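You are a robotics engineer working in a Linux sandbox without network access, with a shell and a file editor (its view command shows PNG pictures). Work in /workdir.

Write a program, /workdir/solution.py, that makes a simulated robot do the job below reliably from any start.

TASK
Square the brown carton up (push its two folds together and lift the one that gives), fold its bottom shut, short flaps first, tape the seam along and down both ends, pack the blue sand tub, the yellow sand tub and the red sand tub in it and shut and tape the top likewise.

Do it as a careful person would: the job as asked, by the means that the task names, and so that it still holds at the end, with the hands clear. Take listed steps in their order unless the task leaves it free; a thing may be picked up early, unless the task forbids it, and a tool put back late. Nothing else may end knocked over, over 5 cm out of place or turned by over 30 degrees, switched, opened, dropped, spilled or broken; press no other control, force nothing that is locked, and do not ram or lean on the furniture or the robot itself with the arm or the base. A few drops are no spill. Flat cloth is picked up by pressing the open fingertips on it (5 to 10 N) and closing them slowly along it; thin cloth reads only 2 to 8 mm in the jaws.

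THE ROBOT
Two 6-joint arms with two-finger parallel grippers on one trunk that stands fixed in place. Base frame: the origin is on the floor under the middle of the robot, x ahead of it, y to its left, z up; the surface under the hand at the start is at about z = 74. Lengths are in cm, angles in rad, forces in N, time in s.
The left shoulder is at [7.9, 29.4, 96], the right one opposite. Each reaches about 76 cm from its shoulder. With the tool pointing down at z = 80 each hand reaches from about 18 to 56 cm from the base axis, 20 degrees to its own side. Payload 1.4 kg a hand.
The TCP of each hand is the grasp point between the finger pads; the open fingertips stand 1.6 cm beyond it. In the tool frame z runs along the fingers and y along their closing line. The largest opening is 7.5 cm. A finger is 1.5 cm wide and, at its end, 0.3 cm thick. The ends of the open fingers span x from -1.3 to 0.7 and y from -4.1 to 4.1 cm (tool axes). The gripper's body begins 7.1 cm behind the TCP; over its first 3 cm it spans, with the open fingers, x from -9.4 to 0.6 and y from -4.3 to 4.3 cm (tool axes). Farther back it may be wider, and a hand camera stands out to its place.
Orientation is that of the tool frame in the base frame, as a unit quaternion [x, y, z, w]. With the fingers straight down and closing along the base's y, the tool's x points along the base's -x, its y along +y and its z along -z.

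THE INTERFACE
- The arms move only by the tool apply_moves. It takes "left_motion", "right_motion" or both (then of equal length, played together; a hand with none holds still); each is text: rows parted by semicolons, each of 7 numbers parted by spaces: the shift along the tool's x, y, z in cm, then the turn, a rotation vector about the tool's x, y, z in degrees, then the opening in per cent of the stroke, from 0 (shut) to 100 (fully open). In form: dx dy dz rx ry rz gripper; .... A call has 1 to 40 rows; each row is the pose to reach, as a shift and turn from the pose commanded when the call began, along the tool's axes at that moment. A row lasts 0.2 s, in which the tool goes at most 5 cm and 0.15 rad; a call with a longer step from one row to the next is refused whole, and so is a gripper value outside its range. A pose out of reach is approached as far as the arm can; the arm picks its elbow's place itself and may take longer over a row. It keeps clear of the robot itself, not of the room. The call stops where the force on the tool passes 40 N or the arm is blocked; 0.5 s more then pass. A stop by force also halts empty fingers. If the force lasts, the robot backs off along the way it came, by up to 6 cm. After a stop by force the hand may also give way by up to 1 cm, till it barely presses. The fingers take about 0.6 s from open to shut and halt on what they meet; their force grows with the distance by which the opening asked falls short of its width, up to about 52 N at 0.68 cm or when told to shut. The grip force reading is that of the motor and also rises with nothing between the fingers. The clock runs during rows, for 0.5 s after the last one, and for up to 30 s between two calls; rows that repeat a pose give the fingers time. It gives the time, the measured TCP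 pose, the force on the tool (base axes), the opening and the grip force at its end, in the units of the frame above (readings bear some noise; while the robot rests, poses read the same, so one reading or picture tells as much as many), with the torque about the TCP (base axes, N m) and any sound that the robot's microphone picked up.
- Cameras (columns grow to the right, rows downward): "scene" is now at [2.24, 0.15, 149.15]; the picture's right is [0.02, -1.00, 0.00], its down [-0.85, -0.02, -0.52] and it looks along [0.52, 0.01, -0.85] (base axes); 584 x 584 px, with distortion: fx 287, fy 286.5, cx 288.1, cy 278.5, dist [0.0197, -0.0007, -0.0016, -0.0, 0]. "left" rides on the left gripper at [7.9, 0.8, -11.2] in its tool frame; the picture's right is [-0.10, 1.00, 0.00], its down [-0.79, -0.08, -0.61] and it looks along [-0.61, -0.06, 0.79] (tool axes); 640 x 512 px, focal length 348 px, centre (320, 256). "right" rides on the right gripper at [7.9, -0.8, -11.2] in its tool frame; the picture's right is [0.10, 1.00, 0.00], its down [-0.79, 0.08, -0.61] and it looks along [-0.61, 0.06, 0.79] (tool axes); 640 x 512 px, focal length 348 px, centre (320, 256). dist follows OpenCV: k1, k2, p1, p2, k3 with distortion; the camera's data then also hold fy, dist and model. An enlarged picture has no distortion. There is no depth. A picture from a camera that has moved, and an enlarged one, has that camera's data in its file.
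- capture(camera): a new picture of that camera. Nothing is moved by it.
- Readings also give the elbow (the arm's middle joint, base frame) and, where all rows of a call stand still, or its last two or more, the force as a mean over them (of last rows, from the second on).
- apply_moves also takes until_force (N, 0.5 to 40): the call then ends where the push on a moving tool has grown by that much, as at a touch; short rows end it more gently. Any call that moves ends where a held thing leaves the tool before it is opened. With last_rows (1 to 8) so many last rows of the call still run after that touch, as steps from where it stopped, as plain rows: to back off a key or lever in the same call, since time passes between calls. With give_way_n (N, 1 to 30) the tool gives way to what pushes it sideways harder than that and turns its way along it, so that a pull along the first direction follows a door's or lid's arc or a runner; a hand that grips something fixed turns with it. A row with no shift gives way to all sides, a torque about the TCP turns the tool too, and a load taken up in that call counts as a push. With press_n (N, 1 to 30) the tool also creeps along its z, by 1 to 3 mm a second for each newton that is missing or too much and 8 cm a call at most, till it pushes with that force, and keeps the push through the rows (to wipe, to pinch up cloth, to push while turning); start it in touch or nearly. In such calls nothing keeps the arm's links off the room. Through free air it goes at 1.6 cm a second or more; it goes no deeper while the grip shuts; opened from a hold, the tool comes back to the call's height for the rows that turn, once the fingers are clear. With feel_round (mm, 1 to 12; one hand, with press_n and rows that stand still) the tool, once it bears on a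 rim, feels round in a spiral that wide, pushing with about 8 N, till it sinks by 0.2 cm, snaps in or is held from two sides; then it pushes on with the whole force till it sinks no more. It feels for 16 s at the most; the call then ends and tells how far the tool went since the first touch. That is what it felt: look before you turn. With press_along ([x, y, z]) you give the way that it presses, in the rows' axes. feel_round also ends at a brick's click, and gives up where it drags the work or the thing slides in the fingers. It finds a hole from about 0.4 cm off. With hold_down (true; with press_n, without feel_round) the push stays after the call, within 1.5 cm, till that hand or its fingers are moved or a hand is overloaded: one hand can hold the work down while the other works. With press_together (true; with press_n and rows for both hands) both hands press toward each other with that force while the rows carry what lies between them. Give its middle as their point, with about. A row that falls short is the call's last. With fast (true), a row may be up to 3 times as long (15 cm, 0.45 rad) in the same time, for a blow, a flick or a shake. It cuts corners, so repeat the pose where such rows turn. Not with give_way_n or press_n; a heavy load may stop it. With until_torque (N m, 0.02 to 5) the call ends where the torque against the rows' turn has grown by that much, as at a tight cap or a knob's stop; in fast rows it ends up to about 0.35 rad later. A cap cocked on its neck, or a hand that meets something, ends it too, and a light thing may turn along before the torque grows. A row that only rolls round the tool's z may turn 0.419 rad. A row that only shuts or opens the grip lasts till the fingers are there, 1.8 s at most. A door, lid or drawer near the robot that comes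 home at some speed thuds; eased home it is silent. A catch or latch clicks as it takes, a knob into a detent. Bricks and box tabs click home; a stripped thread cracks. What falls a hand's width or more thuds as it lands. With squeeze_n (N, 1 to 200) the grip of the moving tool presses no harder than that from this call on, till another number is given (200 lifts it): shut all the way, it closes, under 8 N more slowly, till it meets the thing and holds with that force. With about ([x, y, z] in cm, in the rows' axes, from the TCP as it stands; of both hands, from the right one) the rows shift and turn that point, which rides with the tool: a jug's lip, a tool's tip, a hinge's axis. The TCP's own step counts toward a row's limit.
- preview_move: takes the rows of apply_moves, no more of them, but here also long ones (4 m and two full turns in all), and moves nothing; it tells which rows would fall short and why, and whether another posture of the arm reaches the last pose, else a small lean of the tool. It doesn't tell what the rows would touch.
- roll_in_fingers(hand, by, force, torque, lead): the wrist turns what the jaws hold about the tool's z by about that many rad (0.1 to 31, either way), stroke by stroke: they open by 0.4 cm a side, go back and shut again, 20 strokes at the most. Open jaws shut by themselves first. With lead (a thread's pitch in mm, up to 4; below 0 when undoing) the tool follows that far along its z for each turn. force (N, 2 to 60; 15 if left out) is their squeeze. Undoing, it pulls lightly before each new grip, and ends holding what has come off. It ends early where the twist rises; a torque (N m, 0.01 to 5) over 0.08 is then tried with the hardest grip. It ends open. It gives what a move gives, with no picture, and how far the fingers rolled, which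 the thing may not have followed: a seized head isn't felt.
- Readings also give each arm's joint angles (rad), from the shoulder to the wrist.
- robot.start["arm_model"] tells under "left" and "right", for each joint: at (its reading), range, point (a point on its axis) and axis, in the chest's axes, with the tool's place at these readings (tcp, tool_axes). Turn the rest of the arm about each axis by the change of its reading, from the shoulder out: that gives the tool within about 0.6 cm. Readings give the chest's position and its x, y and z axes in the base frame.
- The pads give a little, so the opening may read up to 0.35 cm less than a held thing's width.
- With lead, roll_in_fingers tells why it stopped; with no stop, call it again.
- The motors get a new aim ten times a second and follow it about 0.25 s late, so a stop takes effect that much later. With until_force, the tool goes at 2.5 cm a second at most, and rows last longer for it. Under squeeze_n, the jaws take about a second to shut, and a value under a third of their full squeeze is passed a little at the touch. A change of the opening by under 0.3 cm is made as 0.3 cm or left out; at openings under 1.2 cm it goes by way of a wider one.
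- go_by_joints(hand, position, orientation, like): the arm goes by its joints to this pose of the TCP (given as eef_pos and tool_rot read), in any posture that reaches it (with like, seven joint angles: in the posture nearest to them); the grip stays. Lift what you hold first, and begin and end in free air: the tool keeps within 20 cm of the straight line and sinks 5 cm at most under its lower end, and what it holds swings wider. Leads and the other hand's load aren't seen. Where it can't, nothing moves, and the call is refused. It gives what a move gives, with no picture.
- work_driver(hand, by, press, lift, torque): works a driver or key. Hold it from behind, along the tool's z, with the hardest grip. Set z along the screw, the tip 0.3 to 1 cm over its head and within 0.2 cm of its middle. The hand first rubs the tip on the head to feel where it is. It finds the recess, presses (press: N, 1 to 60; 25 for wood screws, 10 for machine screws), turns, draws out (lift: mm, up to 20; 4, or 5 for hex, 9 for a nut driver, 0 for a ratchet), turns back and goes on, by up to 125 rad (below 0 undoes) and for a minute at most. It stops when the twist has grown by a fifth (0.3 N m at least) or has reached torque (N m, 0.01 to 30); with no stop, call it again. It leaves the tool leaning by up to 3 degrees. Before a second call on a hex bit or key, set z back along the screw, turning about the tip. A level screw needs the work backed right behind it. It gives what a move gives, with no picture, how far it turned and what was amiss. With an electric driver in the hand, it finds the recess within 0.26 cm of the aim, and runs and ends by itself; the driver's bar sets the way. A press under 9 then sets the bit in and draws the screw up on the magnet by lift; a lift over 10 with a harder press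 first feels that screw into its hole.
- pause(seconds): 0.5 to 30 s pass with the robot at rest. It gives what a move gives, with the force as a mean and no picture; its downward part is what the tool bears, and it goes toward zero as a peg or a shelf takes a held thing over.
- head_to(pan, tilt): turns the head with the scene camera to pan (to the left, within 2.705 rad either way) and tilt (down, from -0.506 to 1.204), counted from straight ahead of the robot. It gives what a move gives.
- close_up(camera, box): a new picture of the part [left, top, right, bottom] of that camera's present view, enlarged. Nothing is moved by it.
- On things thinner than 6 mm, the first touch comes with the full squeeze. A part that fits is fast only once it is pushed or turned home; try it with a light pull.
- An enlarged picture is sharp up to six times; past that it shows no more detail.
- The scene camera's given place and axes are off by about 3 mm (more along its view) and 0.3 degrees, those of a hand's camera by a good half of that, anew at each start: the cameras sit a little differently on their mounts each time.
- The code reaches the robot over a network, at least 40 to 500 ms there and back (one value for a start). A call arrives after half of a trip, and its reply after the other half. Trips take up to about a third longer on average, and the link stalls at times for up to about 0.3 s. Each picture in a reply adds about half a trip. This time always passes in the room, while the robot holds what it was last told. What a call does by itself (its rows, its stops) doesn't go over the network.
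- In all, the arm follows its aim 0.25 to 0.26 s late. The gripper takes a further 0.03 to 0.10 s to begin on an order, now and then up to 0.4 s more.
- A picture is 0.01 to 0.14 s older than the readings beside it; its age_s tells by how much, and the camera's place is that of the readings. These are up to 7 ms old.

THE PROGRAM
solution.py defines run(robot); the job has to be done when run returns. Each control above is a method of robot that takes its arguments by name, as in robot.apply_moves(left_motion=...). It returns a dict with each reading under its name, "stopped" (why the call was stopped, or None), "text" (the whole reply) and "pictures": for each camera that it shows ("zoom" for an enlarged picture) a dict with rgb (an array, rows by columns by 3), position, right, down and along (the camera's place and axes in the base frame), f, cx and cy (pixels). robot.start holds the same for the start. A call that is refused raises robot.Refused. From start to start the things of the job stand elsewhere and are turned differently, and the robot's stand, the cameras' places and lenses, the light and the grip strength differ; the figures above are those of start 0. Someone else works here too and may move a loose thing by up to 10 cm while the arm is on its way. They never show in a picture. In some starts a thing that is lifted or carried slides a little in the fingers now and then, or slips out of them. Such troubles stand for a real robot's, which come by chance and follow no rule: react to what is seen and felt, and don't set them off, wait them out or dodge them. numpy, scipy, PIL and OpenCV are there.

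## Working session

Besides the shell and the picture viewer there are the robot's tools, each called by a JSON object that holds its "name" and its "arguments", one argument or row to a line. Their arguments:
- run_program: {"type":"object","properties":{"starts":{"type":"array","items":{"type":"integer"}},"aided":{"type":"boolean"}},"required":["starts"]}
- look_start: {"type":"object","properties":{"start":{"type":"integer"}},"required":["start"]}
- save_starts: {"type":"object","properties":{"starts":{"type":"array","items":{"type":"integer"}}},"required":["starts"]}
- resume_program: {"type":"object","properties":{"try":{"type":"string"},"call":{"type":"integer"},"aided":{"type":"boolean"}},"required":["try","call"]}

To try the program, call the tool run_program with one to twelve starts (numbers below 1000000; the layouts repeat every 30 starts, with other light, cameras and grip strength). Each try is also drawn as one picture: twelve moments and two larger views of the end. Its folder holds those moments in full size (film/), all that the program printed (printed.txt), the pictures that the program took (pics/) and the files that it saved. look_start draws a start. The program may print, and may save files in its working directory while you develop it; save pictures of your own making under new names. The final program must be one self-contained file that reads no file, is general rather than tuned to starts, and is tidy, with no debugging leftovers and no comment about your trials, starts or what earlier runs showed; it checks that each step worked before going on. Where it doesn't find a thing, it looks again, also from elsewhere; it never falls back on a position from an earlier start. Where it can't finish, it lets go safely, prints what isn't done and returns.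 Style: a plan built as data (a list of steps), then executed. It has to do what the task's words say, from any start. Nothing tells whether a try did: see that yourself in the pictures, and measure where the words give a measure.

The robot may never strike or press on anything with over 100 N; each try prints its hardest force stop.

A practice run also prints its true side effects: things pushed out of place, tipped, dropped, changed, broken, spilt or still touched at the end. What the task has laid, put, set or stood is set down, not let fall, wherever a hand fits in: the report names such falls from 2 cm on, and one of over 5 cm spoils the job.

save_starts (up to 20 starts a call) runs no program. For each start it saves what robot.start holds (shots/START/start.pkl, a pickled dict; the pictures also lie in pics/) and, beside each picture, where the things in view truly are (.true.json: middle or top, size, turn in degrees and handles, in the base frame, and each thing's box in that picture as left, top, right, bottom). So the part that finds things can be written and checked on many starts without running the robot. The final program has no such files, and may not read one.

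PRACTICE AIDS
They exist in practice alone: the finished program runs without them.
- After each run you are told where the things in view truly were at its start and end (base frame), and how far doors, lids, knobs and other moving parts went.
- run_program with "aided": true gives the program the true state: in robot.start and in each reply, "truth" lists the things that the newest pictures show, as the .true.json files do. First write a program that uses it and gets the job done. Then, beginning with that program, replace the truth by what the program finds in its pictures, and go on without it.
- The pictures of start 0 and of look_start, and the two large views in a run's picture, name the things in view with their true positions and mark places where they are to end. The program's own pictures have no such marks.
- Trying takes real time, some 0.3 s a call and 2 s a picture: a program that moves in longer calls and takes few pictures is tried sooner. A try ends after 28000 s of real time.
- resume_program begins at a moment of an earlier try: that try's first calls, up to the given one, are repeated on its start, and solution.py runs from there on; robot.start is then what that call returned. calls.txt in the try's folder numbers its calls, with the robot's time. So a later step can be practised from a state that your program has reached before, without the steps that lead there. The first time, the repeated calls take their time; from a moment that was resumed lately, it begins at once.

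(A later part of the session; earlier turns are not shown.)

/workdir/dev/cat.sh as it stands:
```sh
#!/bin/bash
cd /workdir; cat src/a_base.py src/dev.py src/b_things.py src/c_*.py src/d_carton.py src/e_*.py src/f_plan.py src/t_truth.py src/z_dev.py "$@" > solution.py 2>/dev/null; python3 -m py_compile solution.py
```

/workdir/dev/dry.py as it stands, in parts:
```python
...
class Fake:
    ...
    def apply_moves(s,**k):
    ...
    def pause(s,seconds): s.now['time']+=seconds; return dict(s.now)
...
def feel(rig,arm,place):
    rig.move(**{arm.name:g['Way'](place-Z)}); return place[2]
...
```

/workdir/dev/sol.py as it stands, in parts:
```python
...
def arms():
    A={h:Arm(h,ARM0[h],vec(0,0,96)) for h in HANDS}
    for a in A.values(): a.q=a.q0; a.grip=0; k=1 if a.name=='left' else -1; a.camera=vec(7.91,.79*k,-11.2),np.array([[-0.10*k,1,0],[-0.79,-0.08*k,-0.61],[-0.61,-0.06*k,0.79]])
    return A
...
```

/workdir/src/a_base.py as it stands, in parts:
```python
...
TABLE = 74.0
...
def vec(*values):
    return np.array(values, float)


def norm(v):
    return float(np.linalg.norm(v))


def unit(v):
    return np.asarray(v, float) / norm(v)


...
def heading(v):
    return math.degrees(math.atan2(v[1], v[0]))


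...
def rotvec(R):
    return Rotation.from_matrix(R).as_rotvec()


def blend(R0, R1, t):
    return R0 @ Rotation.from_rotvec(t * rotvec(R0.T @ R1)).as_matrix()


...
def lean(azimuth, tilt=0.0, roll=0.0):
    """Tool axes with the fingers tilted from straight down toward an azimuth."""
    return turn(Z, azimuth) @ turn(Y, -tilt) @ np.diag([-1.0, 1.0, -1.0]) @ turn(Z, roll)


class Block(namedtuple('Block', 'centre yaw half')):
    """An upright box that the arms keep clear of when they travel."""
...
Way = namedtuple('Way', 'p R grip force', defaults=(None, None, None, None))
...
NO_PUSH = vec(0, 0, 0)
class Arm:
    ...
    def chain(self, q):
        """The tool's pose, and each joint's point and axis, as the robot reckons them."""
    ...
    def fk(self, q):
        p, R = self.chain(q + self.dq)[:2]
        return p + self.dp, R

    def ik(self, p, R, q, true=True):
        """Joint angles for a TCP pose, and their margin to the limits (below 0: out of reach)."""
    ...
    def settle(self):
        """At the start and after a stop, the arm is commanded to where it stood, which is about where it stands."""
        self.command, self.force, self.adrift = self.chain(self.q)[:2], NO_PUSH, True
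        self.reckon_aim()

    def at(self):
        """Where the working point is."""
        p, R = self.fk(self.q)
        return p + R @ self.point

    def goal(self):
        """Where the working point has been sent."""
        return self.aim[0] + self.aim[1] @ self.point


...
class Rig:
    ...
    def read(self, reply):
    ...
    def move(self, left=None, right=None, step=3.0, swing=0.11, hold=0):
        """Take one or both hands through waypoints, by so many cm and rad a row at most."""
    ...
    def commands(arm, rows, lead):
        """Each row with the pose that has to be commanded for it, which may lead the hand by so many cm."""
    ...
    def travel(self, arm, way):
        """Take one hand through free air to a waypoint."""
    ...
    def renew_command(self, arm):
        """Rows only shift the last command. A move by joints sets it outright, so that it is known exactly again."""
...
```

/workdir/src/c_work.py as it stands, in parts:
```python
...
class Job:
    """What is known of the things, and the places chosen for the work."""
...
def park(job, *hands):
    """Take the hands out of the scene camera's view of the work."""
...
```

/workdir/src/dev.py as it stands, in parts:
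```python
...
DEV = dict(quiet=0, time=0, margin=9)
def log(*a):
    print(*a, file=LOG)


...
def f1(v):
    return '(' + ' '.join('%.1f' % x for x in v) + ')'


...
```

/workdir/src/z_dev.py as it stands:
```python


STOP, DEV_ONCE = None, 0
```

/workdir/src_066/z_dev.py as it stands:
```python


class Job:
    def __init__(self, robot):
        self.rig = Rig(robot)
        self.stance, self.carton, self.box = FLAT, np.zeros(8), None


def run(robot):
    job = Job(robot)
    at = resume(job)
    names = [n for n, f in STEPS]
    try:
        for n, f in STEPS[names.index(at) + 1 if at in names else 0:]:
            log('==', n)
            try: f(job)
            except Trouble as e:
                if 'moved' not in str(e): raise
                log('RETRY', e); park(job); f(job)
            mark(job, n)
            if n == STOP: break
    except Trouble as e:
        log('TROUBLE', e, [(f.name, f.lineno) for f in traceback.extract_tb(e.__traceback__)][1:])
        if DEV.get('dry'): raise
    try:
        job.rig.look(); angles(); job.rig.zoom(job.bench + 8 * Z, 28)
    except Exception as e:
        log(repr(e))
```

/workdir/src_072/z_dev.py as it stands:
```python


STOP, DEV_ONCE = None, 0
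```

```bash
cd /workdir && cat > tmp/x.py <<'E'

def run(robot):
    job = Job(robot); rig = job.rig
    rig.blocks['things'] = Block(vec(75, 0, TABLE), 0, vec(47, 120, 8))
    park(job); del rig.blocks['things']
    arm = rig.left
    DEV['quiet'] = 1
    def state(tag, r):
        p, R = arm.chain(arm.q)[:2]
        cmd = arm.command
        qc = arm.ik(*arm.command, arm.q, true=False)[0]
        log('  ', tag, 'lag %.1f' % norm(cmd[0] - p), 'ang %.2f' % norm(rotvec(R.T @ cmd[1])), np.round(qc - arm.q, 2), 'F', r['left_ft_force'], (r['stopped'] or '')[:22])
    def press(place, force, n, m):
        (row, (p, R)), = rig.commands(arm, [Way(place, arm.aim[1], 0, force)], 14)
        p0, R0 = arm.command
        way = unit(p - arm.chain(arm.q)[0])
        rows = [(p0 + (p - 8 * way - p0) * t, blend(R0, R, t)) for t in np.minimum(1, np.arange(1, n + 1) / m)]
        txt = ';'.join(' '.join('%.3f' % v for v in (*(R0.T @ (p - p0)), *np.degrees(rotvec(R0.T @ R)), 0)) for p, R in rows)
        t0 = DEV['time']
        r = rig.read(robot.apply_moves(left_motion=txt, press_n=30, press_along=(way @ R0).tolist()))
        arm.command = p, R; arm.force = force; arm.aim = (row.p - row.R @ arm.point, row.R)
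        return dict(r, dt=DEV['time'] - t0)
    def again(place, R):
        for a in rig.arms.values(): a.settle()
        rig.move(left=Way(arm.at() + 3 * Z, R, 0, NO_PUSH)); rig.renew_command(arm)
        rig.move(left=[Way(place + 2 * Z, R), Way(place, R)], step=1)
    for x, y, tilt, roll in ((46, -22, 55, -80), (46, -20, 42, 0)):
        R = lean(heading(vec(x, y, 0) - arm.points[0]), tilt, roll)
        rig.travel(arm, Way(vec(x, y, 86), R, 0)); rig.move(left=Way(vec(x, y, 79)))
        place = vec(x, y, rig.feel(arm, vec(x, y, 78.5)))
        rig.move(left=Way(place, force=NO_PUSH))
        rig.move(left=Way(place + 5 * Z)); log('   free', f1(arm.at() - arm.goal())); rig.move(left=Way(place))
        log('POSE', x, y, tilt, f1(place), np.round(arm.q, 2))
        for G, n, m in ((10, 20, 8), (13, 20, 8), (13, 10, 8), (13, 30, 8)):
            try: rig.move(left=Way(place, force=-5 * Z))
            except Trouble as e: log('T', e)
            r = press(place, -G * Z, n, m)
            state('G%d n%d dt%.1f' % (G, n, r['dt']), r)
            log('      ', f1(arm.at() - place), np.round(rotvec(arm.fk(arm.q)[1] @ R.T), 2), [l for l in r['text'].split('\n') if not l.startswith(('left', 'right_', 'right j', 'chest', 'head', 'truth', 'time'))])
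            if r['stopped']: again(place, R); continue
            r = rig.read(robot.pause(seconds=3)); state('    pause', r)
            rig.move(left=[Way(place, force=NO_PUSH), Way(place + 5 * Z)]); log('       after', f1(arm.at() - arm.goal()), np.round(rotvec(arm.fk(arm.q)[1] @ R.T), 2)); rig.renew_command(arm); rig.move(left=Way(place))
        rig.move(left=Way(place + 10 * Z))
E
dev/cat.sh tmp/x.py
```

```text
(no output)
```

{"name": "run_program", "arguments": {
  "starts": [17],
  "aided": true
}}

```text
start 17: the program ran to its end; ended at 152 s after 61 calls; force stops 0; side effects: none; picture: runs/086_start17/film.png
truly, at the start (base frame, cm): blue sand tub middle [49.8, 7.0, 76.5], turned -88.0 degrees; brown carton inside top [49.9, -22.3, 81.8], turned -105.0 degrees; yellow sand tub middle [55.7, -0.9, 76.5], turned -51.0 degrees; red sand tub middle [58.8, 8.5, 76.5], turned -81.0 degrees; brown carton left bottom flap middle [47.0, -17.9, 74.8], turned to 0.0 degrees (shut 90.0, open 0.0); brown carton front bottom flap middle [45.7, -21.2, 74.2], turned to 0.0 degrees (shut 90.0, open 0.0); brown carton back bottom flap middle [41.7, -35.6, 75.1], turned to 0.0 degrees (shut 90.0, open 0.0); brown carton left wall middle [55.2, -20.1, 74.8], turned to 2.0 degrees (shut 90.0, open 0.0); brown carton back wall middle [50.3, -38.0, 75.1], turned to 178.0 degrees (shut 90.0, open 0.0); folded yellow t-shirt middle [56.8, 30.8, 77.1], turned -89.0 degrees; folded yellow t-shirt middle [57.9, 30.1, 75.0], turned -91.0 degrees; order tray middle [55.2, 4.0, 74.6], turned -69.0 degrees; brown carton left top flap middle [63.3, -22.3, 74.8], turned to 0.0 degrees (shut 90.0, open 0.0); brown carton front top flap middle [62.8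, -25.8, 74.2], turned to 0.0 degrees (shut 90.0, open 0.0)
truly, at the end (base frame, cm): blue sand tub middle [49.8, 7.0, 76.5], turned -88.0 degrees; yellow sand tub middle [55.7, -0.9, 76.5], turned -51.0 degrees; red sand tub middle [58.8, 8.5, 76.5], turned -81.0 degrees; brown carton left bottom flap middle [49.8, -20.5, 74.8], turned to 0.3 degrees (shut 90.0, open 0.0); brown carton front bottom flap middle [48.4, -23.8, 74.2], turned to -0.0 degrees (shut 90.0, open 0.0); brown carton left wall middle [57.9, -23.0, 74.8], turned to 2.0 degrees (shut 90.0, open 0.0); brown carton back bottom flap middle [44.1, -38.1, 75.1], turned to 0.0 degrees (shut 90.0, open 0.0); brown carton right bottom flap middle [43.4, -41.6, 74.4], turned to -0.0 degrees (shut 90.0, open 0.0); brown carton back wall middle [52.6, -40.7, 75.1], turned to 178.0 degrees (shut 90.0, open 0.0); brown carton left top flap middle [66.0, -25.4, 74.8], turned to 0.0 degrees (shut 90.0, open 0.0); brown carton front top flap middle [65.4, -28.9, 74.2], turned to 0.0 degrees (shut 90.0, open 0.0); order tray middle [55.2, 4.0, 74.6], turned -69.0 degrees; brown carton back top flap middle [61.1, -43.3, 75.1], turned to 0.0 degrees (shut 90.0, open 0.0); red tape gun middle [70.8, -53.2, 76.9], turned 5.0 degrees
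truly, parts that move: brown carton left bottom flap turns from 90 (shut) to 0 (open) degrees: 0 at the start, 0 to 0.4 on the way, 0.3 at the end; brown carton front bottom flap turns from 90 (shut) to 0 (open) degrees: 0 at the start, 0 to 0 on the way, -0 at the end; brown carton back bottom flap turns from 90 (shut) to 0 (open) degrees: 0 at the start, 0 to 0 on the way, 0 at the end; brown carton left wall turns from 90 (shut) to 0 (open) degrees: 2 at the start, 2 to 2 on the way, 2 at the end; brown carton back wall turns from 90 (shut) to 0 (open) degrees: 178 at the start, 178 to 178 on the way, 178 at the end; brown carton left top flap turns from 90 (shut) to 0 (open) degrees: 0 at the start, 0 to 0 on the way, 0 at the end; brown carton front top flap turns from 90 (shut) to 0 (open) degrees: 0 at the start, 0 to 0 on the way, 0 at the end; brown carton back top flap turns from 90 (shut) to 0 (open) degrees: 0 at the start, 0 to 0 on the way, 0 at the end
```

```bash
cd /workdir && cut -c1-330 runs/086_start17/log.txt
```

```text
t3 l (22.0 42.0 97.0) e(0.1 0.1 0.1) w7.5 
   RENEW left (0.1 0.1 0.1) 
t11 r (20.0 -50.0 97.0) e(0.0 -0.0 -0.1) w7.5 
   RENEW right (0.0 -0.0 -0.1) 
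   free (0.1 -0.0 -0.1)
POSE 46 -22 55 (46.0 -22.0 73.4) [ 0.84  1.19  1.36 -0.37  1.5   1.35]
   G10 n20 dt5.5 lag 12.7 ang 0.37 [ 0.    0.1  -0.    0.28  0.03 -0.05] F [0.9, -1.8, -1.4] stopped in row 20 (lef
       (0.0 0.1 0.8) [-0.04 -0.02  0.01] ['stops so far: 1', 'stopped in row 20 (left hand): the arm was blocked (hand on something outside); the commanded pose is now the measured one']
   RENEW left (-0.0 0.1 -0.4) 
   G13 n20 dt5.4 lag 14.2 ang 0.41 [ 0.    0.12 -0.01  0.3   0.03 -0.06] F [0.8, -1.7, -1.4] stopped in row 20 (lef
       (-0.1 0.5 0.6) [-0.03 -0.01  0.02] ['stops so far: 2', 'stopped in row 20 (left hand): the arm was blocked; the commanded pose is now the measured one']
   RENEW left (-0.1 0.0 -0.5) 
   G13 n10 dt3.5 lag 14.7 ang 0.37 [ 0.    0.11  0.07  0.18  0.04 -0.05] F [1.3, -2.0, -0.7] stopped in row 10 (lef
       (0.1 -0.1 0.8) [0.01 0.02 0.01] ['stops so far: 3', 'stopped in row 10 (left hand): the arm was blocked (hand on something outside); the commanded pose is now the measured one']
   RENEW left (-0.2 0.2 -0.7) 
   G13 n30 dt7.5 lag 13.9 ang 0.40 [ 0.    0.13 -0.02  0.29  0.03 -0.05] F [1.3, -0.9, -0.7] stopped in row 30 (lef
       (-0.4 0.7 0.4) [-0.02 -0.    0.02] ['stops so far: 4', 'stopped in row 30 (left hand): the arm was blocked; the commanded pose is now the measured one']
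   RENEW left (-0.3 -0.0 -0.5) 
   free (-0.3 0.1 -0.5)
POSE 46 -20 42 (46.0 -20.0 73.4) [ 0.89  1.21  1.    0.2   1.57 -0.  ]
   G10 n20 dt5.4 lag 10.4 ang 0.30 [-0.    0.1   0.    0.2   0.   -0.01] F [3.2, -3.1, -1.7] stopped in row 20 (lef
       (0.1 -0.3 0.4) [-0.03 -0.02  0.  ] ['stops so far: 5', 'stopped in row 20 (left hand): the arm was blocked (hand on something outside); the commanded pose is now the measured one']
   RENEW left (-0.1 0.2 -0.6) 
   G13 n20 dt5.4 lag 13.6 ang 0.41 [ 0.    0.13 -0.01  0.29  0.   -0.01] F [2.5, -2.7, -2.0] stopped in row 20 (lef
       (0.4 -0.5 0.6) [-0.05 -0.04  0.01] ['stops so far: 6', 'stopped in row 20 (left hand): the arm was blocked (hand on something outside); the commanded pose is now the measured one']
   RENEW left (-0.2 0.1 -0.5) 
   G13 n10 dt3.4 lag 13.4 ang 0.34 [ 0.    0.08  0.12  0.13 -0.01 -0.01] F [3.2, -4.4, 0.0] stopped in row 10 (lef
       (0.3 -0.2 0.4) [0.01 0.01 0.01] ['stops so far: 7', 'stopped in row 10 (left hand): the arm was blocked (hand on something outside); the commanded pose is now the measured one']
   RENEW left (-0.2 0.3 -0.6) 
   G13 n30 dt7.4 lag 13.4 ang 0.41 [ 0.    0.14 -0.03  0.31 -0.01 -0.01] F [2.0, -1.6, -1.2] stopped in row 30 (lef
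       (0.4 -0.3 0.5) [-0.05 -0.04  0.01] ['stops so far: 8', 'stopped in row 30 (left hand): the arm was blocked (hand on something outside); the commanded pose is now the measured one']
   RENEW left (-0.2 0.2 -0.5) 
```

```bash
cd /workdir && cut -c1-260 runs/084_start14/log.txt; echo; cut -c1-300 runs/085_start14/log.txt; grep -h -o "the arm was blocked[^;]*" runs/08*/log.txt runs/07*/log.txt | sort | uniq -c
```

```text
t3 l (22.0 42.0 97.0) e(0.1 -0.1 -0.0) w7.5 
   RENEW left (0.0 -0.0 -0.0) 
t8 r (20.0 -50.0 97.0) e(-0.0 -0.1 0.1) w7.5 
   RENEW right (-0.0 -0.0 -0.1) 
POSE 40 0 45 (40.0 0.0 74.4) [ 0.6   0.68  2.34 -0.66  1.48  1.4 ]
   {} n14 dt3.4 lag 12.0 ang 0.39 [-0.    0.09  0.05  0.24  0.06 -0.05] F [-1.0, 0.5, 16.6] 
       (-0.5 0.5 -0.6) ["left joints allow a turn about the tool's z of: [3.665, -0.698]"]
       after (-0.0 0.0 -0.1)
   RENEW left (-0.0 0.1 -0.1) 
   {'give_way_n': 30} n14 dt3.9 lag 13.3 ang 0.44 [ 0.    0.09  0.05  0.3   0.08 -0.07] F [1.4, -0.9, 0.2] stopped in row 14 (lef
       (0.1 -0.3 0.5) ["left joints allow a turn about the tool's z of: [3.491, -0.524]", 'stops so far: 1', 'stopped in row 14 (left hand): the arm was blocked (hand on something outside); the commanded pose is now the measured one']
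   RENEW left (-0.0 0.1 -0.2) 
   {'until_force': 40} n14 dt7.8 lag 13.5 ang 0.45 [ 0.    0.09  0.05  0.31  0.09 -0.07] F [0.5, -1.0, 0.4] stopped in row 14 (lef
       (0.1 -0.5 0.7) ["left joints allow a turn about the tool's z of: [3.491, -0.524]", 'stops so far: 2', 'stopped in row 14 (left hand): the arm was blocked (hand on something outside); the commanded pose is now the measured one']
   RENEW left (-0.2 0.2 -0.3) 
   {'fast': True} n14 dt3.4 lag 11.9 ang 0.39 [-0.    0.09  0.04  0.25  0.06 -0.05] F [-0.2, 1.4, 17.4] 
       (-0.7 0.3 -0.6) ["left joints allow a turn about the tool's z of: [3.665, -0.698]", 'stops so far: 2']
       after (0.2 -0.1 -0.0)
   RENEW left (0.1 -0.1 -0.0) 
   {'until_torque': 5} n14 dt3.9 lag 13.6 ang 0.45 [ 0.    0.09  0.05  0.3   0.08 -0.06] F [1.0, -0.9, -0.4] stopped in row 14 (lef
       (0.2 -0.5 0.7) ["left joints allow a turn about the tool's z of: [3.491, -0.524]", 'stops so far: 3', 'stopped in row 14 (left hand): the arm was blocked (hand on something outside); the commanded pose is now the measured one']
   RENEW left (-0.1 0.1 -0.3) 
   pre lag 4.6 ang 0.15 [ 0.    0.03  0.02  0.09  0.03 -0.01] F [-0.6, -0.4, 5.4] 
   press lag 3.7 ang 0.34 [ 0.02 -0.11 -0.1   0.54  0.07 -0.02] F [-1.2, -1.0, 13.5] 
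       (-0.6 0.5 -0.5) ["left joints allow a turn about the tool's z of: [2.618, -0.524]", 'stops so far: 3']
   pause lag 3.5 ang 0.39 [ 0.02 -0.16 -0.11  0.65  0.08 -0.03] F [-0.1, -1.4, 12.6] 
   other lag 3.5 ang 0.39 [ 0.02 -0.16 -0.11  0.65  0.08 -0.03] F [0.8, -1.4, 12.0] 
       after (-3.7 3.0 -5.0)
   RENEW left (-0.0 0.1 -0.2) 
POSE 44 -24 55 (44.0 -24.0 76.0) [ 0.87  1.13  1.36 -0.31  1.5   1.36]
   {} n14 dt3.9 lag 16.3 ang 0.45 [ 0.    0.11  0.06  0.28  0.04 -0.05] F [0.0, 1.8, 0.3] stopped in row 14 (lef
       (0.1 -0.2 0.5) ["left joints allow a turn about the tool's z of: [3.491, -0.698]", 'stops so far: 4', 'stopped in row 14 (left hand): the arm was blocked; the commanded pose is now the measured one']
   RENEW left (0.1 0.1 -0.4) 
   {'give_way_n': 30} n14 dt3.9 lag 16.4 ang 0.45 [-0.    0.11  0.06  0.28  0.04 -0.06] F [-0.4, -0.3, 0.1] stopped in row 14 (lef
       (0.0 -0.3 0.6) ["left joints allow a turn about the tool's z of: [3.491, -0.698]", 'stops so far: 5', 'stopped in row 14 (left hand): the arm was blocked; the commanded pose is now the measured one']
   RENEW left (0.1 0.1 -0.4) 
   {'until_force': 40} n14 dt9.1 lag 16.3 ang 0.46 [ 0.    0.1   0.06  0.29  0.05 -0.06] F [-0.7, 1.0, 0.6] stopped in row 14 (lef
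       (0.1 -0.3 0.5) ["left joints allow a turn about the tool's z of: [3.491, -0.698]", 'stops so far: 6', 'stopped in row 14 (left hand): the arm was blocked; the commanded pose is now the measured one']
   RENEW left (-0.0 0.1 -0.5) 
   {'fast': True} n14 dt3.9 lag 16.4 ang 0.45 [-0.    0.11  0.07  0.27  0.05 -0.05] F [-0.9, 1.3, -1.2] stopped in row 14 (lef
       (0.0 -0.3 0.6) ["left joints allow a turn about the tool's z of: [3.491, -0.698]", 'stops so far: 7', 'stopped in row 14 (left hand): the arm was blocked; the commanded pose is now the measured one']
   RENEW left (-0.0 0.1 -0.4) 
   {'until_torque': 5} n14 dt3.9 lag 16.4 ang 0.46 [-0.    0.11  0.05  0.3   0.04 -0.06] F [-0.4, -0.8, -0.1] stopped in row 14 (lef
       (-0.1 -0.4 0.6) ["left joints allow a turn about the tool's z of: [3.491, -0.698]", 'stops so far: 8', 'stopped in row 14 (left hand): the arm was blocked; the commanded pose is now the measured one']
   RENEW left (0.1 0.1 -0.3) 
   pre lag 7.2 ang 0.19 [-0.    0.05  0.03  0.1   0.02 -0.02] F [0.8, -0.1, 6.2] 
   press lag 6.7 ang 0.31 [ 0.    0.02 -0.07  0.35  0.04 -0.03] F [-3.6, 4.9, 13.8] 
       (-0.4 0.1 -0.4) ["left joints allow a turn about the tool's z of: [3.491, -0.698]", 'stops so far: 8']
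   pause lag 6.5 ang 0.34 [ 0.01  0.01 -0.08  0.41  0.04 -0.03] F [-1.0, 1.4, 11.1] 
   other lag 6.5 ang 0.35 [ 0.01  0.01 -0.09  0.43  0.05 -0.03] F [-1.1, 2.0, 11.5] 
       after (-2.0 2.3 -4.9)
   RENEW left (0.0 0.2 -0.3) 

t3 l (22.0 42.0 97.0) e(0.0 0.1 0.0) w7.5 
   RENEW left (0.0 0.1 0.0) 
t8 r (20.0 -50.0 97.0) e(0.1 -0.0 0.0) w7.5 
   RENEW right (0.1 0.0 -0.0) 
POSE 40 0 45 (40.0 0.0 74.4) [ 0.6   0.68  2.33 -0.66  1.49  1.4 ]
   {'press_n': 16} n2 dt1.0 lag 12.0 ang 0.40 [ 0.    0.08  0.05  0.27  0.07 -0.05] F [-4.0, 5.0, 23.9] 
       (-0.4 0.4 -0.6) []
       pause lag 12.0 ang 0.40 [ 0.    0.08  0.04  0.27  0.07 -0.05] F [-3.3, 4.1, 22.7] 
       after (-0.1 -0.0 -0.8) [-0.01  0.01  0.  ]
   RENEW left (-0.2 0.1 -0.3) 
   {'press_n': 16, 'hold_down': True} n2 dt1.0 lag 12.0 ang 0.41 [ 0.    0.08  0.04  0.28  0.07 -0.05] F [-4.1, 4.3, 22.6] 
       (-0.5 0.3 -0.5) []
       pause lag 12.0 ang 0.40 [ 0.    0.08  0.04  0.28  0.08 -0.05] F [-2.9, 3.4, 20.1] 
       after (-0.1 0.1 -0.6) [-0.  0. -0.]
   RENEW left (-0.2 0.2 -0.3) 
   {'press_n': 13, 'hold_down': True} n2 dt0.9 lag 12.0 ang 0.40 [ 0.    0.08  0.04  0.27  0.07 -0.04] F [-2.1, 3.3, 20.8] 
       (-0.5 0.4 -0.5) []
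       pause lag 12.0 ang 0.40 [ 0.    0.08  0.04  0.27  0.07 -0.05] F [-1.8, 2.3, 15.3] 
       after (0.0 0.0 -0.2) [-0.  0.  0.]
   RENEW left (0.0 0.0 -0.1) 
POSE 44 -24 55 (44.0 -24.0 76.0) [ 0.88  1.13  1.35 -0.31  1.5   1.35]
   {'press_n': 13} n2 dt1.5 lag 16.0 ang 0.44 [ 0.    0.1   0.06  0.27  0.06 -0.05] F [-2.9, 2.0, 1.3] stopped in row 2 (left
       (-0.1 -0.2 0.2) ['stops so far: 1', 'stopped in row 2 (left hand): the arm was blocked; the commanded pose is now the measured one']
   RENEW left (0.0 0.2 -0.5) 
   {'press_n': 13, 'hold_down': True} n2 dt1.5 lag 15.9 ang 0.44 [-0.    0.1   0.06  0.28  0.05 -0.05] F [-3.1, 3.9, 1.6] stopped in row 2 (left
       (-0.2 -0.2 0.1) ['stops so far: 2', 'stopped in row 2 (left hand): the arm was blocked; the commanded pose is now the measured one']
   RENEW left (0.0 0.1 -0.4) 
   {'press_n': 10, 'hold_down': True} n2 dt1.5 lag 16.0 ang 0.45 [-0.    0.11  0.05  0.29  0.05 -0.05] F [-1.7, 3.0, 0.3] stopped in row 2 (left
       (-0.2 -0.2 0.2) ['stops so far: 3', 'stopped in row 2 (left hand): the arm was blocked; the commanded pose is now the measured one']
   RENEW left (-0.1 0.1 -0.4) 
POSE 44 -24 42 (44.0 -24.0 76.2) [0.96 1.28 0.75 0.37 1.57 0.  ]
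   {'press_n': 13} n2 dt1.5 lag 13.6 ang 0.37 [-0.    0.1   0.07  0.2  -0.   -0.  ] F [-0.9, 0.9, 0.4] stopped in row 2 (left
       (0.2 -0.5 0.4) ['stops so far: 4', 'stopped in row 2 (left hand): the arm was blocked (hand on something outside); the commanded pose is now the measured one']
   RENEW left (0.2 0.2 -0.2) 
   {'press_n': 13, 'hold_down': True} n2 dt1.5 lag 13.6 ang 0.37 [-0.    0.11  0.07  0.2  -0.    0.  ] F [-0.5, -0.7, -0.1] stopped in row 2 (left
       (0.2 -0.4 0.4) ['stops so far: 5', 'stopped in row 2 (left hand): the arm was blocked (hand on something outside); the commanded pose is now the measured one']
   RENEW left (-0.0 0.2 -0.3) 
   {'press_n': 10, 'hold_down': True} n2 dt1.5 lag 13.7 ang 0.38 [-0.    0.11  0.06  0.21  0.   -0.  ] F [1.5, -0.2, 0.1] stopped in row 2 (left
       (0.1 -0.6 0.5) ['stops so far: 6', 'stopped in row 2 (left hand): the arm was blocked (hand on something outside); the commanded pose is now the measured one']
   RENEW left (-0.0 0.2 -0.4) 
     40 the arm was blocked
      4 the arm was blocked (hand on s
     84 the arm was blocked (hand on something outside)
```

```bash
cd /workdir && for f in runs/08[01]_start*/log.txt; do echo "## $f"; grep -A1 -E '^t[0-9]+ l .*F\(-?0.0 -?0.0 -12.0\)' $f | grep -v '^--' | cut -c1-150 | sed 's/stopped in row/BLK/; s/bbf=/ /' | head -12; done | cut -c1-170 | head -120
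```

```text
## runs/080_start14/log.txt
t568 l (44.8 -22.1 92.1) e(1.0 -1.6 3.4) F(0.0 0.0 -12.0)lag(-4.1 5.7 -11.9) w3.0 BLK 11 (left hand): the arm was blocked (hand on somethin
TROUBLE a move was stopped: BLK 11 (left hand): the arm was blocked (hand on something outside); the commanded pose is now the measured one
t623 l (44.9 -21.6 92.1) e(0.9 -1.5 3.3) F(0.0 0.0 -12.0)lag(-4.0 5.6 -11.8) w3.0 BLK 11 (left hand): the arm was blocked (hand on somethin
TROUBLE a move was stopped: BLK 11 (left hand): the arm was blocked (hand on something outside); the commanded pose is now the measured one
t678 l (44.8 -21.5 92.1) e(0.9 -1.6 3.2) F(0.0 0.0 -12.0)lag(-4.0 5.7 -11.7) w3.0 BLK 11 (left hand): the arm was blocked (hand on somethin
TROUBLE a move was stopped: BLK 11 (left hand): the arm was blocked (hand on something outside); the commanded pose is now the measured one
## runs/080_start17/log.txt
## runs/080_start25/log.txt
## runs/080_start27/log.txt
t529 l (44.9 -11.4 92.1) e(-0.6 0.9 0.0) F(0.0 0.0 -12.0)lag(-3.6 3.5 -8.1) w3.0 
   ANG Bbf=90 Btf=-0 Bw=93 fbf=90 ftf=2 lbf=90 ltf=0 lw=87 rbf=91 rtf=0 rw=87 [42.1, -19.9, 86.6] -46.0 90
t558 l (48.1 -5.6 92.5) e(-0.0 0.1 -0.5) F(0.0 0.0 -12.0)lag(-2.0 2.2 -7.3) w0.0 
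   ANG Bbf=90 Btf=0 Bw=93 fbf=90 ftf=2 lbf=90 ltf=0 lw=87 rbf=91 rtf=0 rw=87 [42.1, -19.8, 86.6] -46.0 90
t1196 l (44.8 -13.2 84.8) e(-0.6 0.7 -0.0) F(0.0 0.0 -12.0)lag(-3.8 4.1 -7.7) w2.9 
   ANG Bbf=90 Btf=90 Bw=91 fbf=90 ftf=90 lbf=90 ltf=90 lw=89 rbf=90 rtf=90 rw=89 [53.3, -11.4, 79.2] -50.0 90
t1226 l (48.2 -7.4 85.1) e(0.0 0.2 -0.5) F(0.0 0.0 -12.0)lag(-2.4 2.4 -7.1) w0.0 
   ANG Bbf=90 Btf=90 Bw=91 fbf=90 ftf=90 lbf=90 ltf=90 lw=89 rbf=90 rtf=90 rw=89 [53.3, -11.4, 79.2] -50.0 90
## runs/080_start5/log.txt
t596 l (45.3 -8.0 92.1) e(-0.3 0.4 -0.1) F(0.0 0.0 -12.0)lag(-3.9 3.8 -8.0) w3.0 
   ANG Bbf=90 Btf=1 Bw=92 fbf=90 ftf=1 lbf=90 ltf=0 lw=88 rbf=91 rtf=0 rw=88 [42.2, -17.0, 86.6] -49.0 90
t627 l (48.6 -2.8 92.4) e(0.1 0.1 -0.5) F(0.0 0.0 -12.0)lag(-1.4 1.8 -6.7) w0.0 
   ANG Bbf=90 Btf=1 Bw=92 fbf=90 ftf=1 lbf=90 ltf=0 lw=88 rbf=91 rtf=0 rw=88 [35.6, -9.7, 86.6] -56.0 90
t752 l (44.9 -7.7 92.1) e(-1.1 1.4 -0.1) F(0.0 0.0 -12.0)lag(-3.2 2.9 -8.0) w3.0 
   ANG Bbf=90 Btf=-0 Bw=92 fbf=90 ftf=2 lbf=90 ltf=1 lw=88 rbf=91 rtf=0 rw=87 [41.6, -16.7, 86.6] -48.0 90
t782 l (48.1 -2.1 92.4) e(0.0 0.1 -0.5) F(0.0 0.0 -12.0)lag(-1.4 1.9 -6.6) w0.0 
   ANG Bbf=90 Btf=-0 Bw=92 fbf=90 ftf=2 lbf=90 ltf=1 lw=88 rbf=91 rtf=0 rw=88 [41.7, -16.8, 86.6] -48.0 90
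t1362 l (45.0 -9.4 84.8) e(-0.6 0.6 -0.2) F(0.0 0.0 -12.0)lag(-3.9 4.0 -7.5) w3.0 
   ANG Bbf=90 Btf=90 Bw=91 fbf=90 ftf=90 lbf=90 ltf=90 lw=89 rbf=90 rtf=90 rw=89 [53.6, -8.4, 79.2] -51.0 90
t1393 l (48.6 -3.5 85.0) e(0.0 0.2 -0.6) F(0.0 0.0 -12.0)lag(-1.8 2.0 -6.5) w0.0 
   ANG Bbf=90 Btf=90 Bw=91 fbf=90 ftf=90 lbf=90 ltf=90 lw=89 rbf=90 rtf=90 rw=89 [53.6, -8.4, 79.2] -51.0 90
## runs/080_start8/log.txt
t623 l (48.1 -17.4 92.1) e(-0.0 0.0 0.3) F(0.0 0.0 -12.0)lag(-3.4 3.9 -9.0) w3.0 
   ANG Bbf=90 Btf=1 Bw=92 fbf=90 ftf=1 lbf=90 ltf=0 lw=88 rbf=90 rtf=-0 rw=88 [45.5, -26.0, 86.6] -47.0 90
t659 l (51.4 -11.8 92.7) e(0.0 0.0 -0.6) F(0.0 0.0 -12.0)lag(-1.9 2.4 -8.6) w0.0 
   ANG Bbf=90 Btf=1 Bw=92 fbf=90 ftf=1 lbf=90 ltf=0 lw=88 rbf=90 rtf=-0 rw=88 [45.1, -25.4, 86.6] -46.0 90
t1267 l (47.8 -18.4 84.8) e(-0.7 0.5 0.2) F(0.0 0.0 -12.0)lag(-3.1 4.0 -8.5) w3.0 
   ANG Bbf=90 Btf=90 Bw=91 fbf=90 ftf=90 lbf=90 ltf=90 lw=89 rbf=90 rtf=90 rw=89 [56.5, -16.8, 79.2] -50.0 90
t1302 l (51.2 -12.5 85.3) e(-0.0 0.1 -0.6) F(0.0 0.0 -12.0)lag(-2.4 2.7 -8.4) w0.0 
   ANG Bbf=90 Btf=90 Bw=91 fbf=90 ftf=90 lbf=90 ltf=90 lw=89 rbf=90 rtf=90 rw=89 [56.5, -16.8, 79.2] -50.0 90
## runs/081_start0/log.txt
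## runs/081_start12/log.txt
## runs/081_start14/log.txt
t569 l (44.8 -22.1 92.1) e(-0.2 -0.1 0.4) F(-0.0 -0.0 -12.0)lag(-2.9 4.3 -9.1) w3.0 
   ANG Bbf=90 Btf=1 Bw=93 fbf=90 ftf=0 lbf=90 ltf=0 lw=87 rbf=90 rtf=-0 rw=87 [42.1, -30.2, 86.6] -46.0 90
t599 l (48.0 -16.3 92.7) e(-0.0 0.2 -0.6) F(-0.0 -0.0 -12.0)lag(-2.2 2.7 -8.7) w0.0 
   ANG Bbf=90 Btf=1 Bw=93 fbf=90 ftf=0 lbf=90 ltf=0 lw=87 rbf=90 rtf=-0 rw=87 [42.2, -30.0, 86.6] -45.0 90
t1159 l (44.8 -23.4 84.8) e(0.1 0.2 0.2) F(-0.0 -0.0 -12.0)lag(-3.5 4.4 -8.5) w3.0 
   ANG Bbf=90 Btf=90 Bw=91 fbf=90 ftf=90 lbf=90 ltf=90 lw=89 rbf=90 rtf=90 rw=89 [53.4, -21.7, 79.2] -51.0 90
t1191 l (48.7 -17.6 85.3) e(-0.0 0.2 -0.5) F(-0.0 -0.0 -12.0)lag(-2.5 3.0 -8.7) w0.0 
   ANG Bbf=90 Btf=90 Bw=91 fbf=90 ftf=90 lbf=90 ltf=90 lw=89 rbf=90 rtf=90 rw=89 [53.4, -21.7, 79.2] -51.0 90
## runs/081_start17/log.txt
## runs/081_start20/log.txt
t578 l (48.5 -17.3 92.1) e(1.0 -1.3 3.5) F(-0.0 -0.0 -12.0)lag(-4.7 5.4 -11.6) w3.0 BLK 2 (left hand): the arm was blocked (hand on somethi
TROUBLE a move was stopped: BLK 2 (left hand): the arm was blocked (hand on something outside); the commanded pose is now the measured one 
t632 l (48.4 -17.1 92.1) e(1.4 -1.4 3.3) F(-0.0 -0.0 -12.0)lag(-5.1 5.6 -11.4) w3.0 BLK 2 (left hand): the arm was blocked (hand on somethi
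TROUBLE a move was stopped: BLK 2 (left hand): the arm was blocked (hand on something outside); the commanded pose is now the measured one 
t689 l (48.4 -17.2 92.1) e(1.2 -1.3 3.3) F(-0.0 -0.0 -12.0)lag(-4.9 5.5 -11.4) w3.0 BLK 2 (left hand): the arm was blocked (hand on somethi
TROUBLE a move was stopped: BLK 2 (left hand): the arm was blocked (hand on something outside); the commanded pose is now the measured one 
## runs/081_start22/log.txt
t560 l (44.8 -17.0 92.1) e(-0.0 -0.1 0.2) F(-0.0 -0.0 -12.0)lag(-3.6 4.4 -8.5) w3.0 
   ANG Bbf=90 Btf=1 Bw=92 fbf=90 ftf=1 lbf=90 ltf=0 lw=88 rbf=90 rtf=0 rw=87 [42.2, -25.4, 86.6] -46.0 90
t590 l (48.0 -11.5 92.6) e(0.1 0.2 -0.5) F(-0.0 -0.0 -12.0)lag(-2.4 2.6 -8.3) w0.0 
   ANG Bbf=90 Btf=1 Bw=92 fbf=90 ftf=1 lbf=90 ltf=0 lw=88 rbf=90 rtf=0 rw=88 [42.2, -25.4, 86.6] -46.0 90
t1164 l (44.8 -18.6 84.8) e(-0.3 0.1 0.2) F(-0.0 -0.0 -12.0)lag(-3.5 4.7 -8.2) w3.0 
   ANG Bbf=90 Btf=90 Bw=91 fbf=90 ftf=90 lbf=90 ltf=90 lw=89 rbf=90 rtf=90 rw=89 [53.2, -17.0, 79.2] -50.0 90
t1195 l (48.0 -13.0 85.2) e(-0.1 0.1 -0.5) F(-0.0 -0.0 -12.0)lag(-2.7 3.1 -8.2) w0.0 
   ANG Bbf=90 Btf=90 Bw=91 fbf=90 ftf=90 lbf=90 ltf=90 lw=89 rbf=90 rtf=90 rw=89 [53.2, -17.0, 79.2] -50.0 90
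## runs/081_start25/log.txt
t577 l (45.1 -11.8 92.1) e(1.5 -1.3 3.1) F(-0.0 -0.0 -12.0)lag(-5.6 5.9 -10.8) w3.0 BLK 1 (left hand): the arm was blocked (hand on somethi
TROUBLE a move was stopped: BLK 1 (left hand): the arm was blocked (hand on something outside); the commanded pose is now the measured one 
t654 l (45.0 -11.8 92.1) e(1.4 -1.4 3.1) F(-0.0 -0.0 -12.0)lag(-5.5 6.0 -10.7) w3.0 BLK 1 (left hand): the arm was blocked (hand on somethi
TROUBLE a move was stopped: BLK 1 (left hand): the arm was blocked (hand on something outside); the commanded pose is now the measured one 
## runs/081_start9/log.txt
t664 l (44.8 -17.7 92.1) e(1.1 -1.6 3.1) F(-0.0 -0.0 -12.0)lag(-4.9 6.0 -11.0) w3.0 BLK 2 (left hand): the arm was blocked (hand on somethi
TROUBLE a move was stopped: BLK 2 (left hand): the arm was blocked (hand on something outside); the commanded pose is now the measured one 
t768 l (44.9 -17.4 92.1) e(1.6 -1.6 3.1) F(-0.0 -0.0 -12.0)lag(-5.4 6.1 -10.9) w3.0 BLK 2 (left hand): the arm was blocked (hand on somethi
TROUBLE a move was stopped: BLK 2 (left hand): the arm was blocked (hand on something outside); the commanded pose is now the measured one 
```

```bash
cd /workdir && grep -B2 -A1 blocked runs/081_start17/log.txt | cut -c1-260 | head -50; cut -c1-150 runs/083_start14/log.txt | head -70
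```

```text
   F l miss (-0.0 0.1 0.0) extra (0.5 0.1 0.0) r miss (0.2 0.5 -0.2) extra (2.0 0.8 0.0)
   F l miss (-0.2 -0.1 0.1) extra (0.4 0.2 0.0) r miss (-0.3 0.3 -0.3) extra (2.2 1.1 0.0)
t251 l (53.5 -13.5 74.9) e(0.0 -0.7 0.5) F(1.2 0.9 -7.0)lag(-2.2 3.9 -5.6) w0.0 r (55.1 -33.3 75.2) e(-1.7 -2.0 0.6) F(1.4 0.4 -7.0)lag(-0.2 2.4 -2.9) w0.0 stopped in row 1 (left hand): the arm was blocked (hand on something outside); the commanded pose is now
TROUBLE a move was stopped: stopped in row 1 (left hand): the arm was blocked (hand on something outside); the commanded pose is now the measured one [('slide_flat', 1301), ('follow', 356), ('move', 345), ('play', 426)]
   BENT 0
--
t308 l (45.7 -22.6 73.6) e(0.1 -0.6 1.2) w0.0 
t310 l (45.8 -23.2 74.7) e(-0.1 0.0 0.4) F(0.7 0.0 -7.0)lag(-2.2 3.0 -5.7) w0.0 
t312 l (45.8 -23.2 74.7) e(-0.0 0.1 -0.1) F(1.0 0.0 -10.0)lag(-3.5 4.8 -7.8) w0.0 stopped in row 1 (left hand): the arm was blocked; the commanded pose is now the measured one
t314 l (45.8 -23.2 74.7) e(-0.4 0.7 -0.5) F(1.0 0.0 -10.0)lag(-3.2 4.2 -7.6) w0.0 stopped in row 3 (left hand): the arm was blocked (hand on something outside); the commanded pose is now the measured one
t315 l (45.8 -23.2 74.7) e(-0.6 0.9 -0.2) F(1.0 0.0 -10.0)lag(-3.0 4.0 -7.9) w0.0 
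--
t425 l (46.2 -21.6 73.6) e(-0.0 -0.4 1.1) w0.0 
t427 l (46.2 -22.1 74.7) e(0.0 -0.1 0.0) F(0.7 -0.0 -7.0)lag(-2.3 3.1 -5.3) w0.0 
t429 l (46.2 -22.1 74.7) e(0.3 -0.2 0.2) F(1.0 -0.0 -10.0)lag(-4.0 5.1 -8.0) w0.0 stopped in row 1 (left hand): the arm was blocked; the commanded pose is now the measured one
t430 l (46.2 -22.1 74.7) e(-0.6 0.8 -0.5) F(1.0 -0.0 -10.0)lag(-3.1 4.1 -7.5) w0.0 
--
t540 l (46.3 -21.7 73.6) e(-0.1 -0.3 0.7) w0.0 
t542 l (46.1 -22.0 74.3) e(0.2 -0.2 0.3) F(0.7 -0.0 -7.0)lag(-2.5 3.2 -5.5) w0.0 
t543 l (46.1 -22.0 74.3) e(0.4 -0.5 0.4) F(1.0 -0.0 -10.0)lag(-4.1 5.4 -8.1) w0.0 stopped in row 1 (left hand): the arm was blocked; the commanded pose is now the measured one
t546 l (46.1 -22.0 74.3) e(0.4 0.0 0.6) F(1.0 -0.0 -10.0)lag(-4.1 4.9 -8.4) w0.0 stopped in row 3 (left hand): the arm was blocked (hand on something outside); the commanded pose is now the measured one
t548 l (46.1 -22.0 74.3) e(0.2 0.4 -0.1) F(1.0 -0.0 -10.0)lag(-3.9 4.5 -7.8) w0.0 stopped in row 3 (left hand): the arm was blocked (hand on something outside); the commanded pose is now the measured one
TROUBLE a move was stopped: stopped in row 3 (left hand): the arm was blocked (hand on something outside); the commanded pose is now the measured one [('square', 1338), ('pin_flat', 1315), ('press', 349), ('play', 427), ('play', 427), ('play', 426)]
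   BENT 0
t3 l (22.0 42.0 97.0) e(0.0 0.1 0.0) w7.5 
   RENEW left (0.0 0.1 0.0) 
t8 r (20.0 -50.0 97.0) e(0.1 -0.0 -0.0) w7.5 
   RENEW right (0.0 -0.0 -0.0) 
POSE 40 -10 38 (40.0 -10.0 74.9) [ 0.86  0.8   1.73 -0.05  1.57  0.  ]
   last ok F=16.2 lag 11.7 ang 0.35 [-0.    0.1   0.06  0.19  0.    0.  ] F [0.5, -0.2, 15.7] 
   stair stop at F=17.0 1 stopped in row 1 (left hand): the arm was blocked (hand on s
   RENEW left (0.0 0.2 -0.4) 
   ramp F=12.7 n14 dt3.4 lag 9.3 ang 0.27 [-0.    0.08  0.05  0.14  0.    0.  ] F [-0.5, 0.5, 12.9] 
   ramp F=15.6 n14 dt3.4 lag 11.3 ang 0.33 [-0.    0.09  0.06  0.17  0.    0.  ] F [-0.1, -0.4, 15.3] 
POSE 44 -24 42 (44.0 -24.0 76.2) [0.96 1.27 0.76 0.37 1.57 0.  ]
   last ok F=11.4 lag 10.8 ang 0.29 [-0.    0.09  0.06  0.15  0.    0.  ] F [-3.9, 5.2, 12.4] 
   stair stop at F=12.2 1 stopped in row 1 (left hand): the arm was blocked (hand on s
   RENEW left (-0.1 0.2 -0.6) 
   ramp F=9.1 n14 dt3.4 lag 8.9 ang 0.24 [-0.    0.07  0.04  0.12  0.    0.  ] F [0.4, -0.6, 8.7] 
   ramp F=11.2 n14 dt3.4 lag 10.8 ang 0.28 [-0.    0.08  0.06  0.14  0.    0.  ] F [2.8, -4.1, 11.6] 
POSE 44 -24 55 (44.0 -24.0 76.0) [ 0.88  1.13  1.35 -0.31  1.5   1.35]
   last ok F=9.0 lag 10.6 ang 0.28 [-0.    0.07  0.05  0.17  0.03 -0.03] F [-2.1, 3.2, 11.3] 
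   stair stop at F=9.8 1 stopped in row 1 (left hand): the arm was blocked; the comma
   RENEW left (0.0 0.2 -0.6) 
   ramp F=7.3 n14 dt3.4 lag 8.7 ang 0.23 [-0.    0.06  0.04  0.13  0.02 -0.02] F [-1.1, 0.5, 7.6] 
   ramp F=9.0 n14 dt3.9 lag 11.7 ang 0.32 [ 0.    0.08  0.05  0.19  0.03 -0.04] F [0.2, 0.1, 0.0] stopped in row 14 (lef
   RENEW left (-0.1 0.1 -0.6) 
POSE 40 15 10 (40.0 15.0 74.2) [0.42 0.65 1.9  0.42 1.57 0.  ]
   never lag 8.1 ang 0.22 [-0.    0.13  0.07  0.02 -0.   -0.  ] F [1.3, -0.3, 27.4] 
   RENEW left (-0.0 0.1 -0.1) 
   ramp F=25.3 n14 dt3.4 lag 6.4 ang 0.17 [-0.    0.11  0.05  0.01 -0.    0.  ] F [-0.5, 0.3, 24.0] 
   ramp F=31.1 n14 dt3.4 lag 7.7 ang 0.20 [-0.    0.12  0.07  0.   -0.    0.  ] F [1.1, -0.8, 27.7] 
POSE 40 0 45 (40.0 0.0 74.4) [ 0.6   0.69  2.33 -0.67  1.48  1.4 ]
   last ok F=13.0 lag 9.9 ang 0.32 [ 0.    0.07  0.04  0.21  0.05 -0.04] F [-0.6, -0.6, 13.3] 
   stair stop at F=13.8 1 stopped in row 1 (left hand): the arm was blocked (hand on s
   RENEW left (-0.1 0.1 -0.3) 
   ramp F=10.3 n14 dt3.4 lag 7.9 ang 0.25 [-0.    0.06  0.03  0.16  0.04 -0.03] F [0.3, -1.0, 9.9] 
   ramp F=12.7 n14 dt3.4 lag 9.7 ang 0.31 [-0.    0.07  0.04  0.2   0.05 -0.04] F [1.6, -1.4, 10.7] 
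```

```bash
cd /workdir && cat tmp/b5.py | head -40; cat dev/dry.py | head -70
```

```text
import sys,json,numpy as np,cv2,glob,pickle
g={'__name__':'lib'}; exec(open('/workdir/runs/080_start5/solution.py').read(),g); globals().update({k:v for k,v in g.items() if k!='__name__'})
class R:
    start=pickle.load(open('/workdir/shots/5/start.pkl','rb'))
    head_to=staticmethod(lambda **k:{})
job=Job(R); rig=job.rig; rig.face=lambda *a:0
g['RESUME']=pickle.load(open('/workdir/runs/080_start5/state_4.pkl','rb'))[1]; g['RESUME_AT']=4
resume(job); arm=rig.right; arm.point=TCP
box=job.box
hinge = box.centre - HALF_HEIGHT * box.n + (HALF_WIDTH + BOARD / 2) * Z
Rr=lean(box.yaw-90,60,90); p=hinge-9.5*box.n-5*box.s+4*Z
end=arm.closest(p,Rr,arm.solve(p,Rr)[0])
for q in rig.route(arm,end,100):
    pp,RR=arm.fk(q); b=arm.balls(q,100); gap=BODY[0].gap(b[:-UPPER_ARM]); i=gap.argmin()
    print(f1(pp),np.round(q,2),'wrist',f1(pp+RR@WRIST),'gap %.1f'%gap[i],i,f1(b[i]))
import sys,os,pickle,time,traceback
import numpy as np
from scipy.spatial.transform import Rotation as Rot
os.makedirs('/tmp/dry',exist_ok=True); os.chdir('/tmp/dry')
g={'__name__':'lib'}; exec(compile(open('/workdir/solution.py').read(),'solution.py','exec'),g)
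HANDS=g['HANDS']; vec=g['vec']; Z=g['Z']; Box=g['Box']
class Fake:
    class Refused(Exception): pass
    def __init__(s):
        s.start=pickle.load(open('/workdir/shots/28/start.pkl','rb'))
        s.now=dict(s.start); s.now['stopped']=None; s.now['text']=''
        s.kin={h:g['Arm'](h,s.start['arm_model'][h],vec(0,0,96)) for h in HANDS}
        s.q={h:s.kin[h].q0.copy() for h in HANDS}
        s.cmd={h:s.kin[h].chain(s.q[h])[:2] for h in HANDS}
        s.gap=99; s.rows={h:[] for h in HANDS}; s.true={}
    def put(s,h,p,R,q):
        s.q[h]=q; s.cmd[h]=(p,R); s.now[h+'_eef_pos']=p; s.now[h+'_tool_rot']=Rot.from_matrix(R).as_quat(); s.now[h+'_joint angles']=np.insert(q,2,0)
    def apply_moves(s,**k):
        rows={h:[np.array(r.split(),float) for r in k[h+'_motion'].split(';')] for h in HANDS if h+'_motion' in k}
        base=dict(s.cmd); n=len(next(iter(rows.values()))); arms=g['DEV']['rig'].arms; worst=99
        for i in range(n):
            for h in rows:
                r=rows[h][i]; p0,R0=base[h]; prev=s.cmd[h]
                p=p0+R0@r[:3]; R=R0@Rot.from_rotvec(np.radians(r[3:6])).as_matrix()
                assert np.linalg.norm(p-prev[0])<=5.001 and np.linalg.norm(g['rotvec'](prev[1].T@R))<=.1501,'step'
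                s.put(h,p,R,s.kin[h].ik(p,R,s.q[h])[0]); s.now[h+'_width']=round(max(r[6]*.075,g['DEV'].get('width',{}).get(h,0)),2)
            if s.rows:
                for h in rows: s.true[h]=s.rows[h].pop(0) if s.rows[h] else (print("   DIVIDED",h) or s.true[h])
            a,b=[arms[h].balls(s.true.get(h,s.q[h])) for h in HANDS]
            Dm=np.linalg.norm(a[:,None,:3]-b[None,:,:3],axis=2)-a[:,None,3]-b[None,:,3]
            if Dm.min()<worst: worst=Dm.min(); pair=tuple(int(t) for t in np.unravel_index(Dm.argmin(),Dm.shape))
        for h in rows:
            p,R=s.kin[h].chain(s.true[h])[:2]; s.now[h+'_eef_pos']=p; s.now[h+'_tool_rot']=Rot.from_matrix(R).as_quat(); s.now[h+'_joint angles']=np.insert(s.true[h],2,0)
        if worst<3: print('   arms gap %.1f'%worst,'%d/%d'%pair)
        s.gap=min(s.gap,worst)
        s.now['time']+=n*.2+.5
        return dict(s.now,text='')
    def pause(s,seconds): s.now['time']+=seconds; return dict(s.now)
    def capture(s,camera): return dict(s.now,pictures={camera:s.start['pictures'][camera]})
    def close_up(s,camera,box): return dict(s.now,pictures={'zoom':s.start['pictures'][camera]})
    def go_by_joints(s,**k): return dict(s.now)
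    def head_to(s,**k): return dict(s.now)
r=Fake()
dr=g['dev_row']
ALL=[]
g['dev_row']=lambda a,q,m:(dr(a,q,m),r.rows[a.name].append(q),ALL.append((a.name,q,a.point)))
if 'RESUME' in g:
    st=pickle.loads(g['RESUME'])
    for h in HANDS:
        a=st['arms'][h]; r.put(h,*a['command'],r.kin[h].ik(*a['command'],a['q'])[0])
    r.start=dict(r.now,pictures=r.start['pictures'])
LAY=pickle.load(open('/workdir/dev/layouts.pkl','rb'))[int(os.environ.get('L',28))]
D=vec(*LAY['d'],0); Block=g['Block']
def see_table(job):
    job.edge=35+D[0]; job.right_end=-85; job.table=np.zeros(3)
    job.rig.blocks['table']=Block(vec(job.edge+50,0,64),0,vec(50,120,10)); job.rig.blocks['boards']=Block(vec(job.edge+58,0,74),0,vec(20,120,60))
def see_tray(job): job.rig.blocks['tray']=Block(vec(*LAY['tray'][:2],74),LAY['tray'][2],vec(9.5,9.5,1.2))
RNG=np.random.default_rng(int(os.environ.get('SEED',0))); NOISE=float('SEED' in os.environ)
if NOISE:
    for c in LAY['tubs']:
        if RNG.random()<.3:
            for _ in range(50):
                p=np.array(LAY['tubs'][c][:2])+RNG.uniform(3,10)*g['toward'](RNG.uniform(0,360))[:2]
                if min(np.hypot(*(p-np.array(LAY['tubs'][o][:2]))) for o in LAY['tubs'] if o!=c)>5.5 and np.abs((p-LAY['tray'][:2])@g['turn'](Z,LAY['tray'][2])[:2,:2]).max()<7: LAY['tubs'][c]=vec(*p,76); break
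    def noisy(f,dyaw,sd):
        def h(job,*a):
            f(job,*a); job.expect(box=Box(job.box.centre+vec(*RNG.normal(0,sd,2),0),job.box.yaw+RNG.normal(dyaw,2.5)))
        return h
    def cal(job,hand):
        a=job.rig.arms[hand]; a.dq=np.radians(RNG.normal(0,1,6)*(.8,.8,.8,2.5,2.5,2.5)); a.dp=RNG.normal(0,1,3)*(1.2,.5,.5); a.reckon_aim()
```

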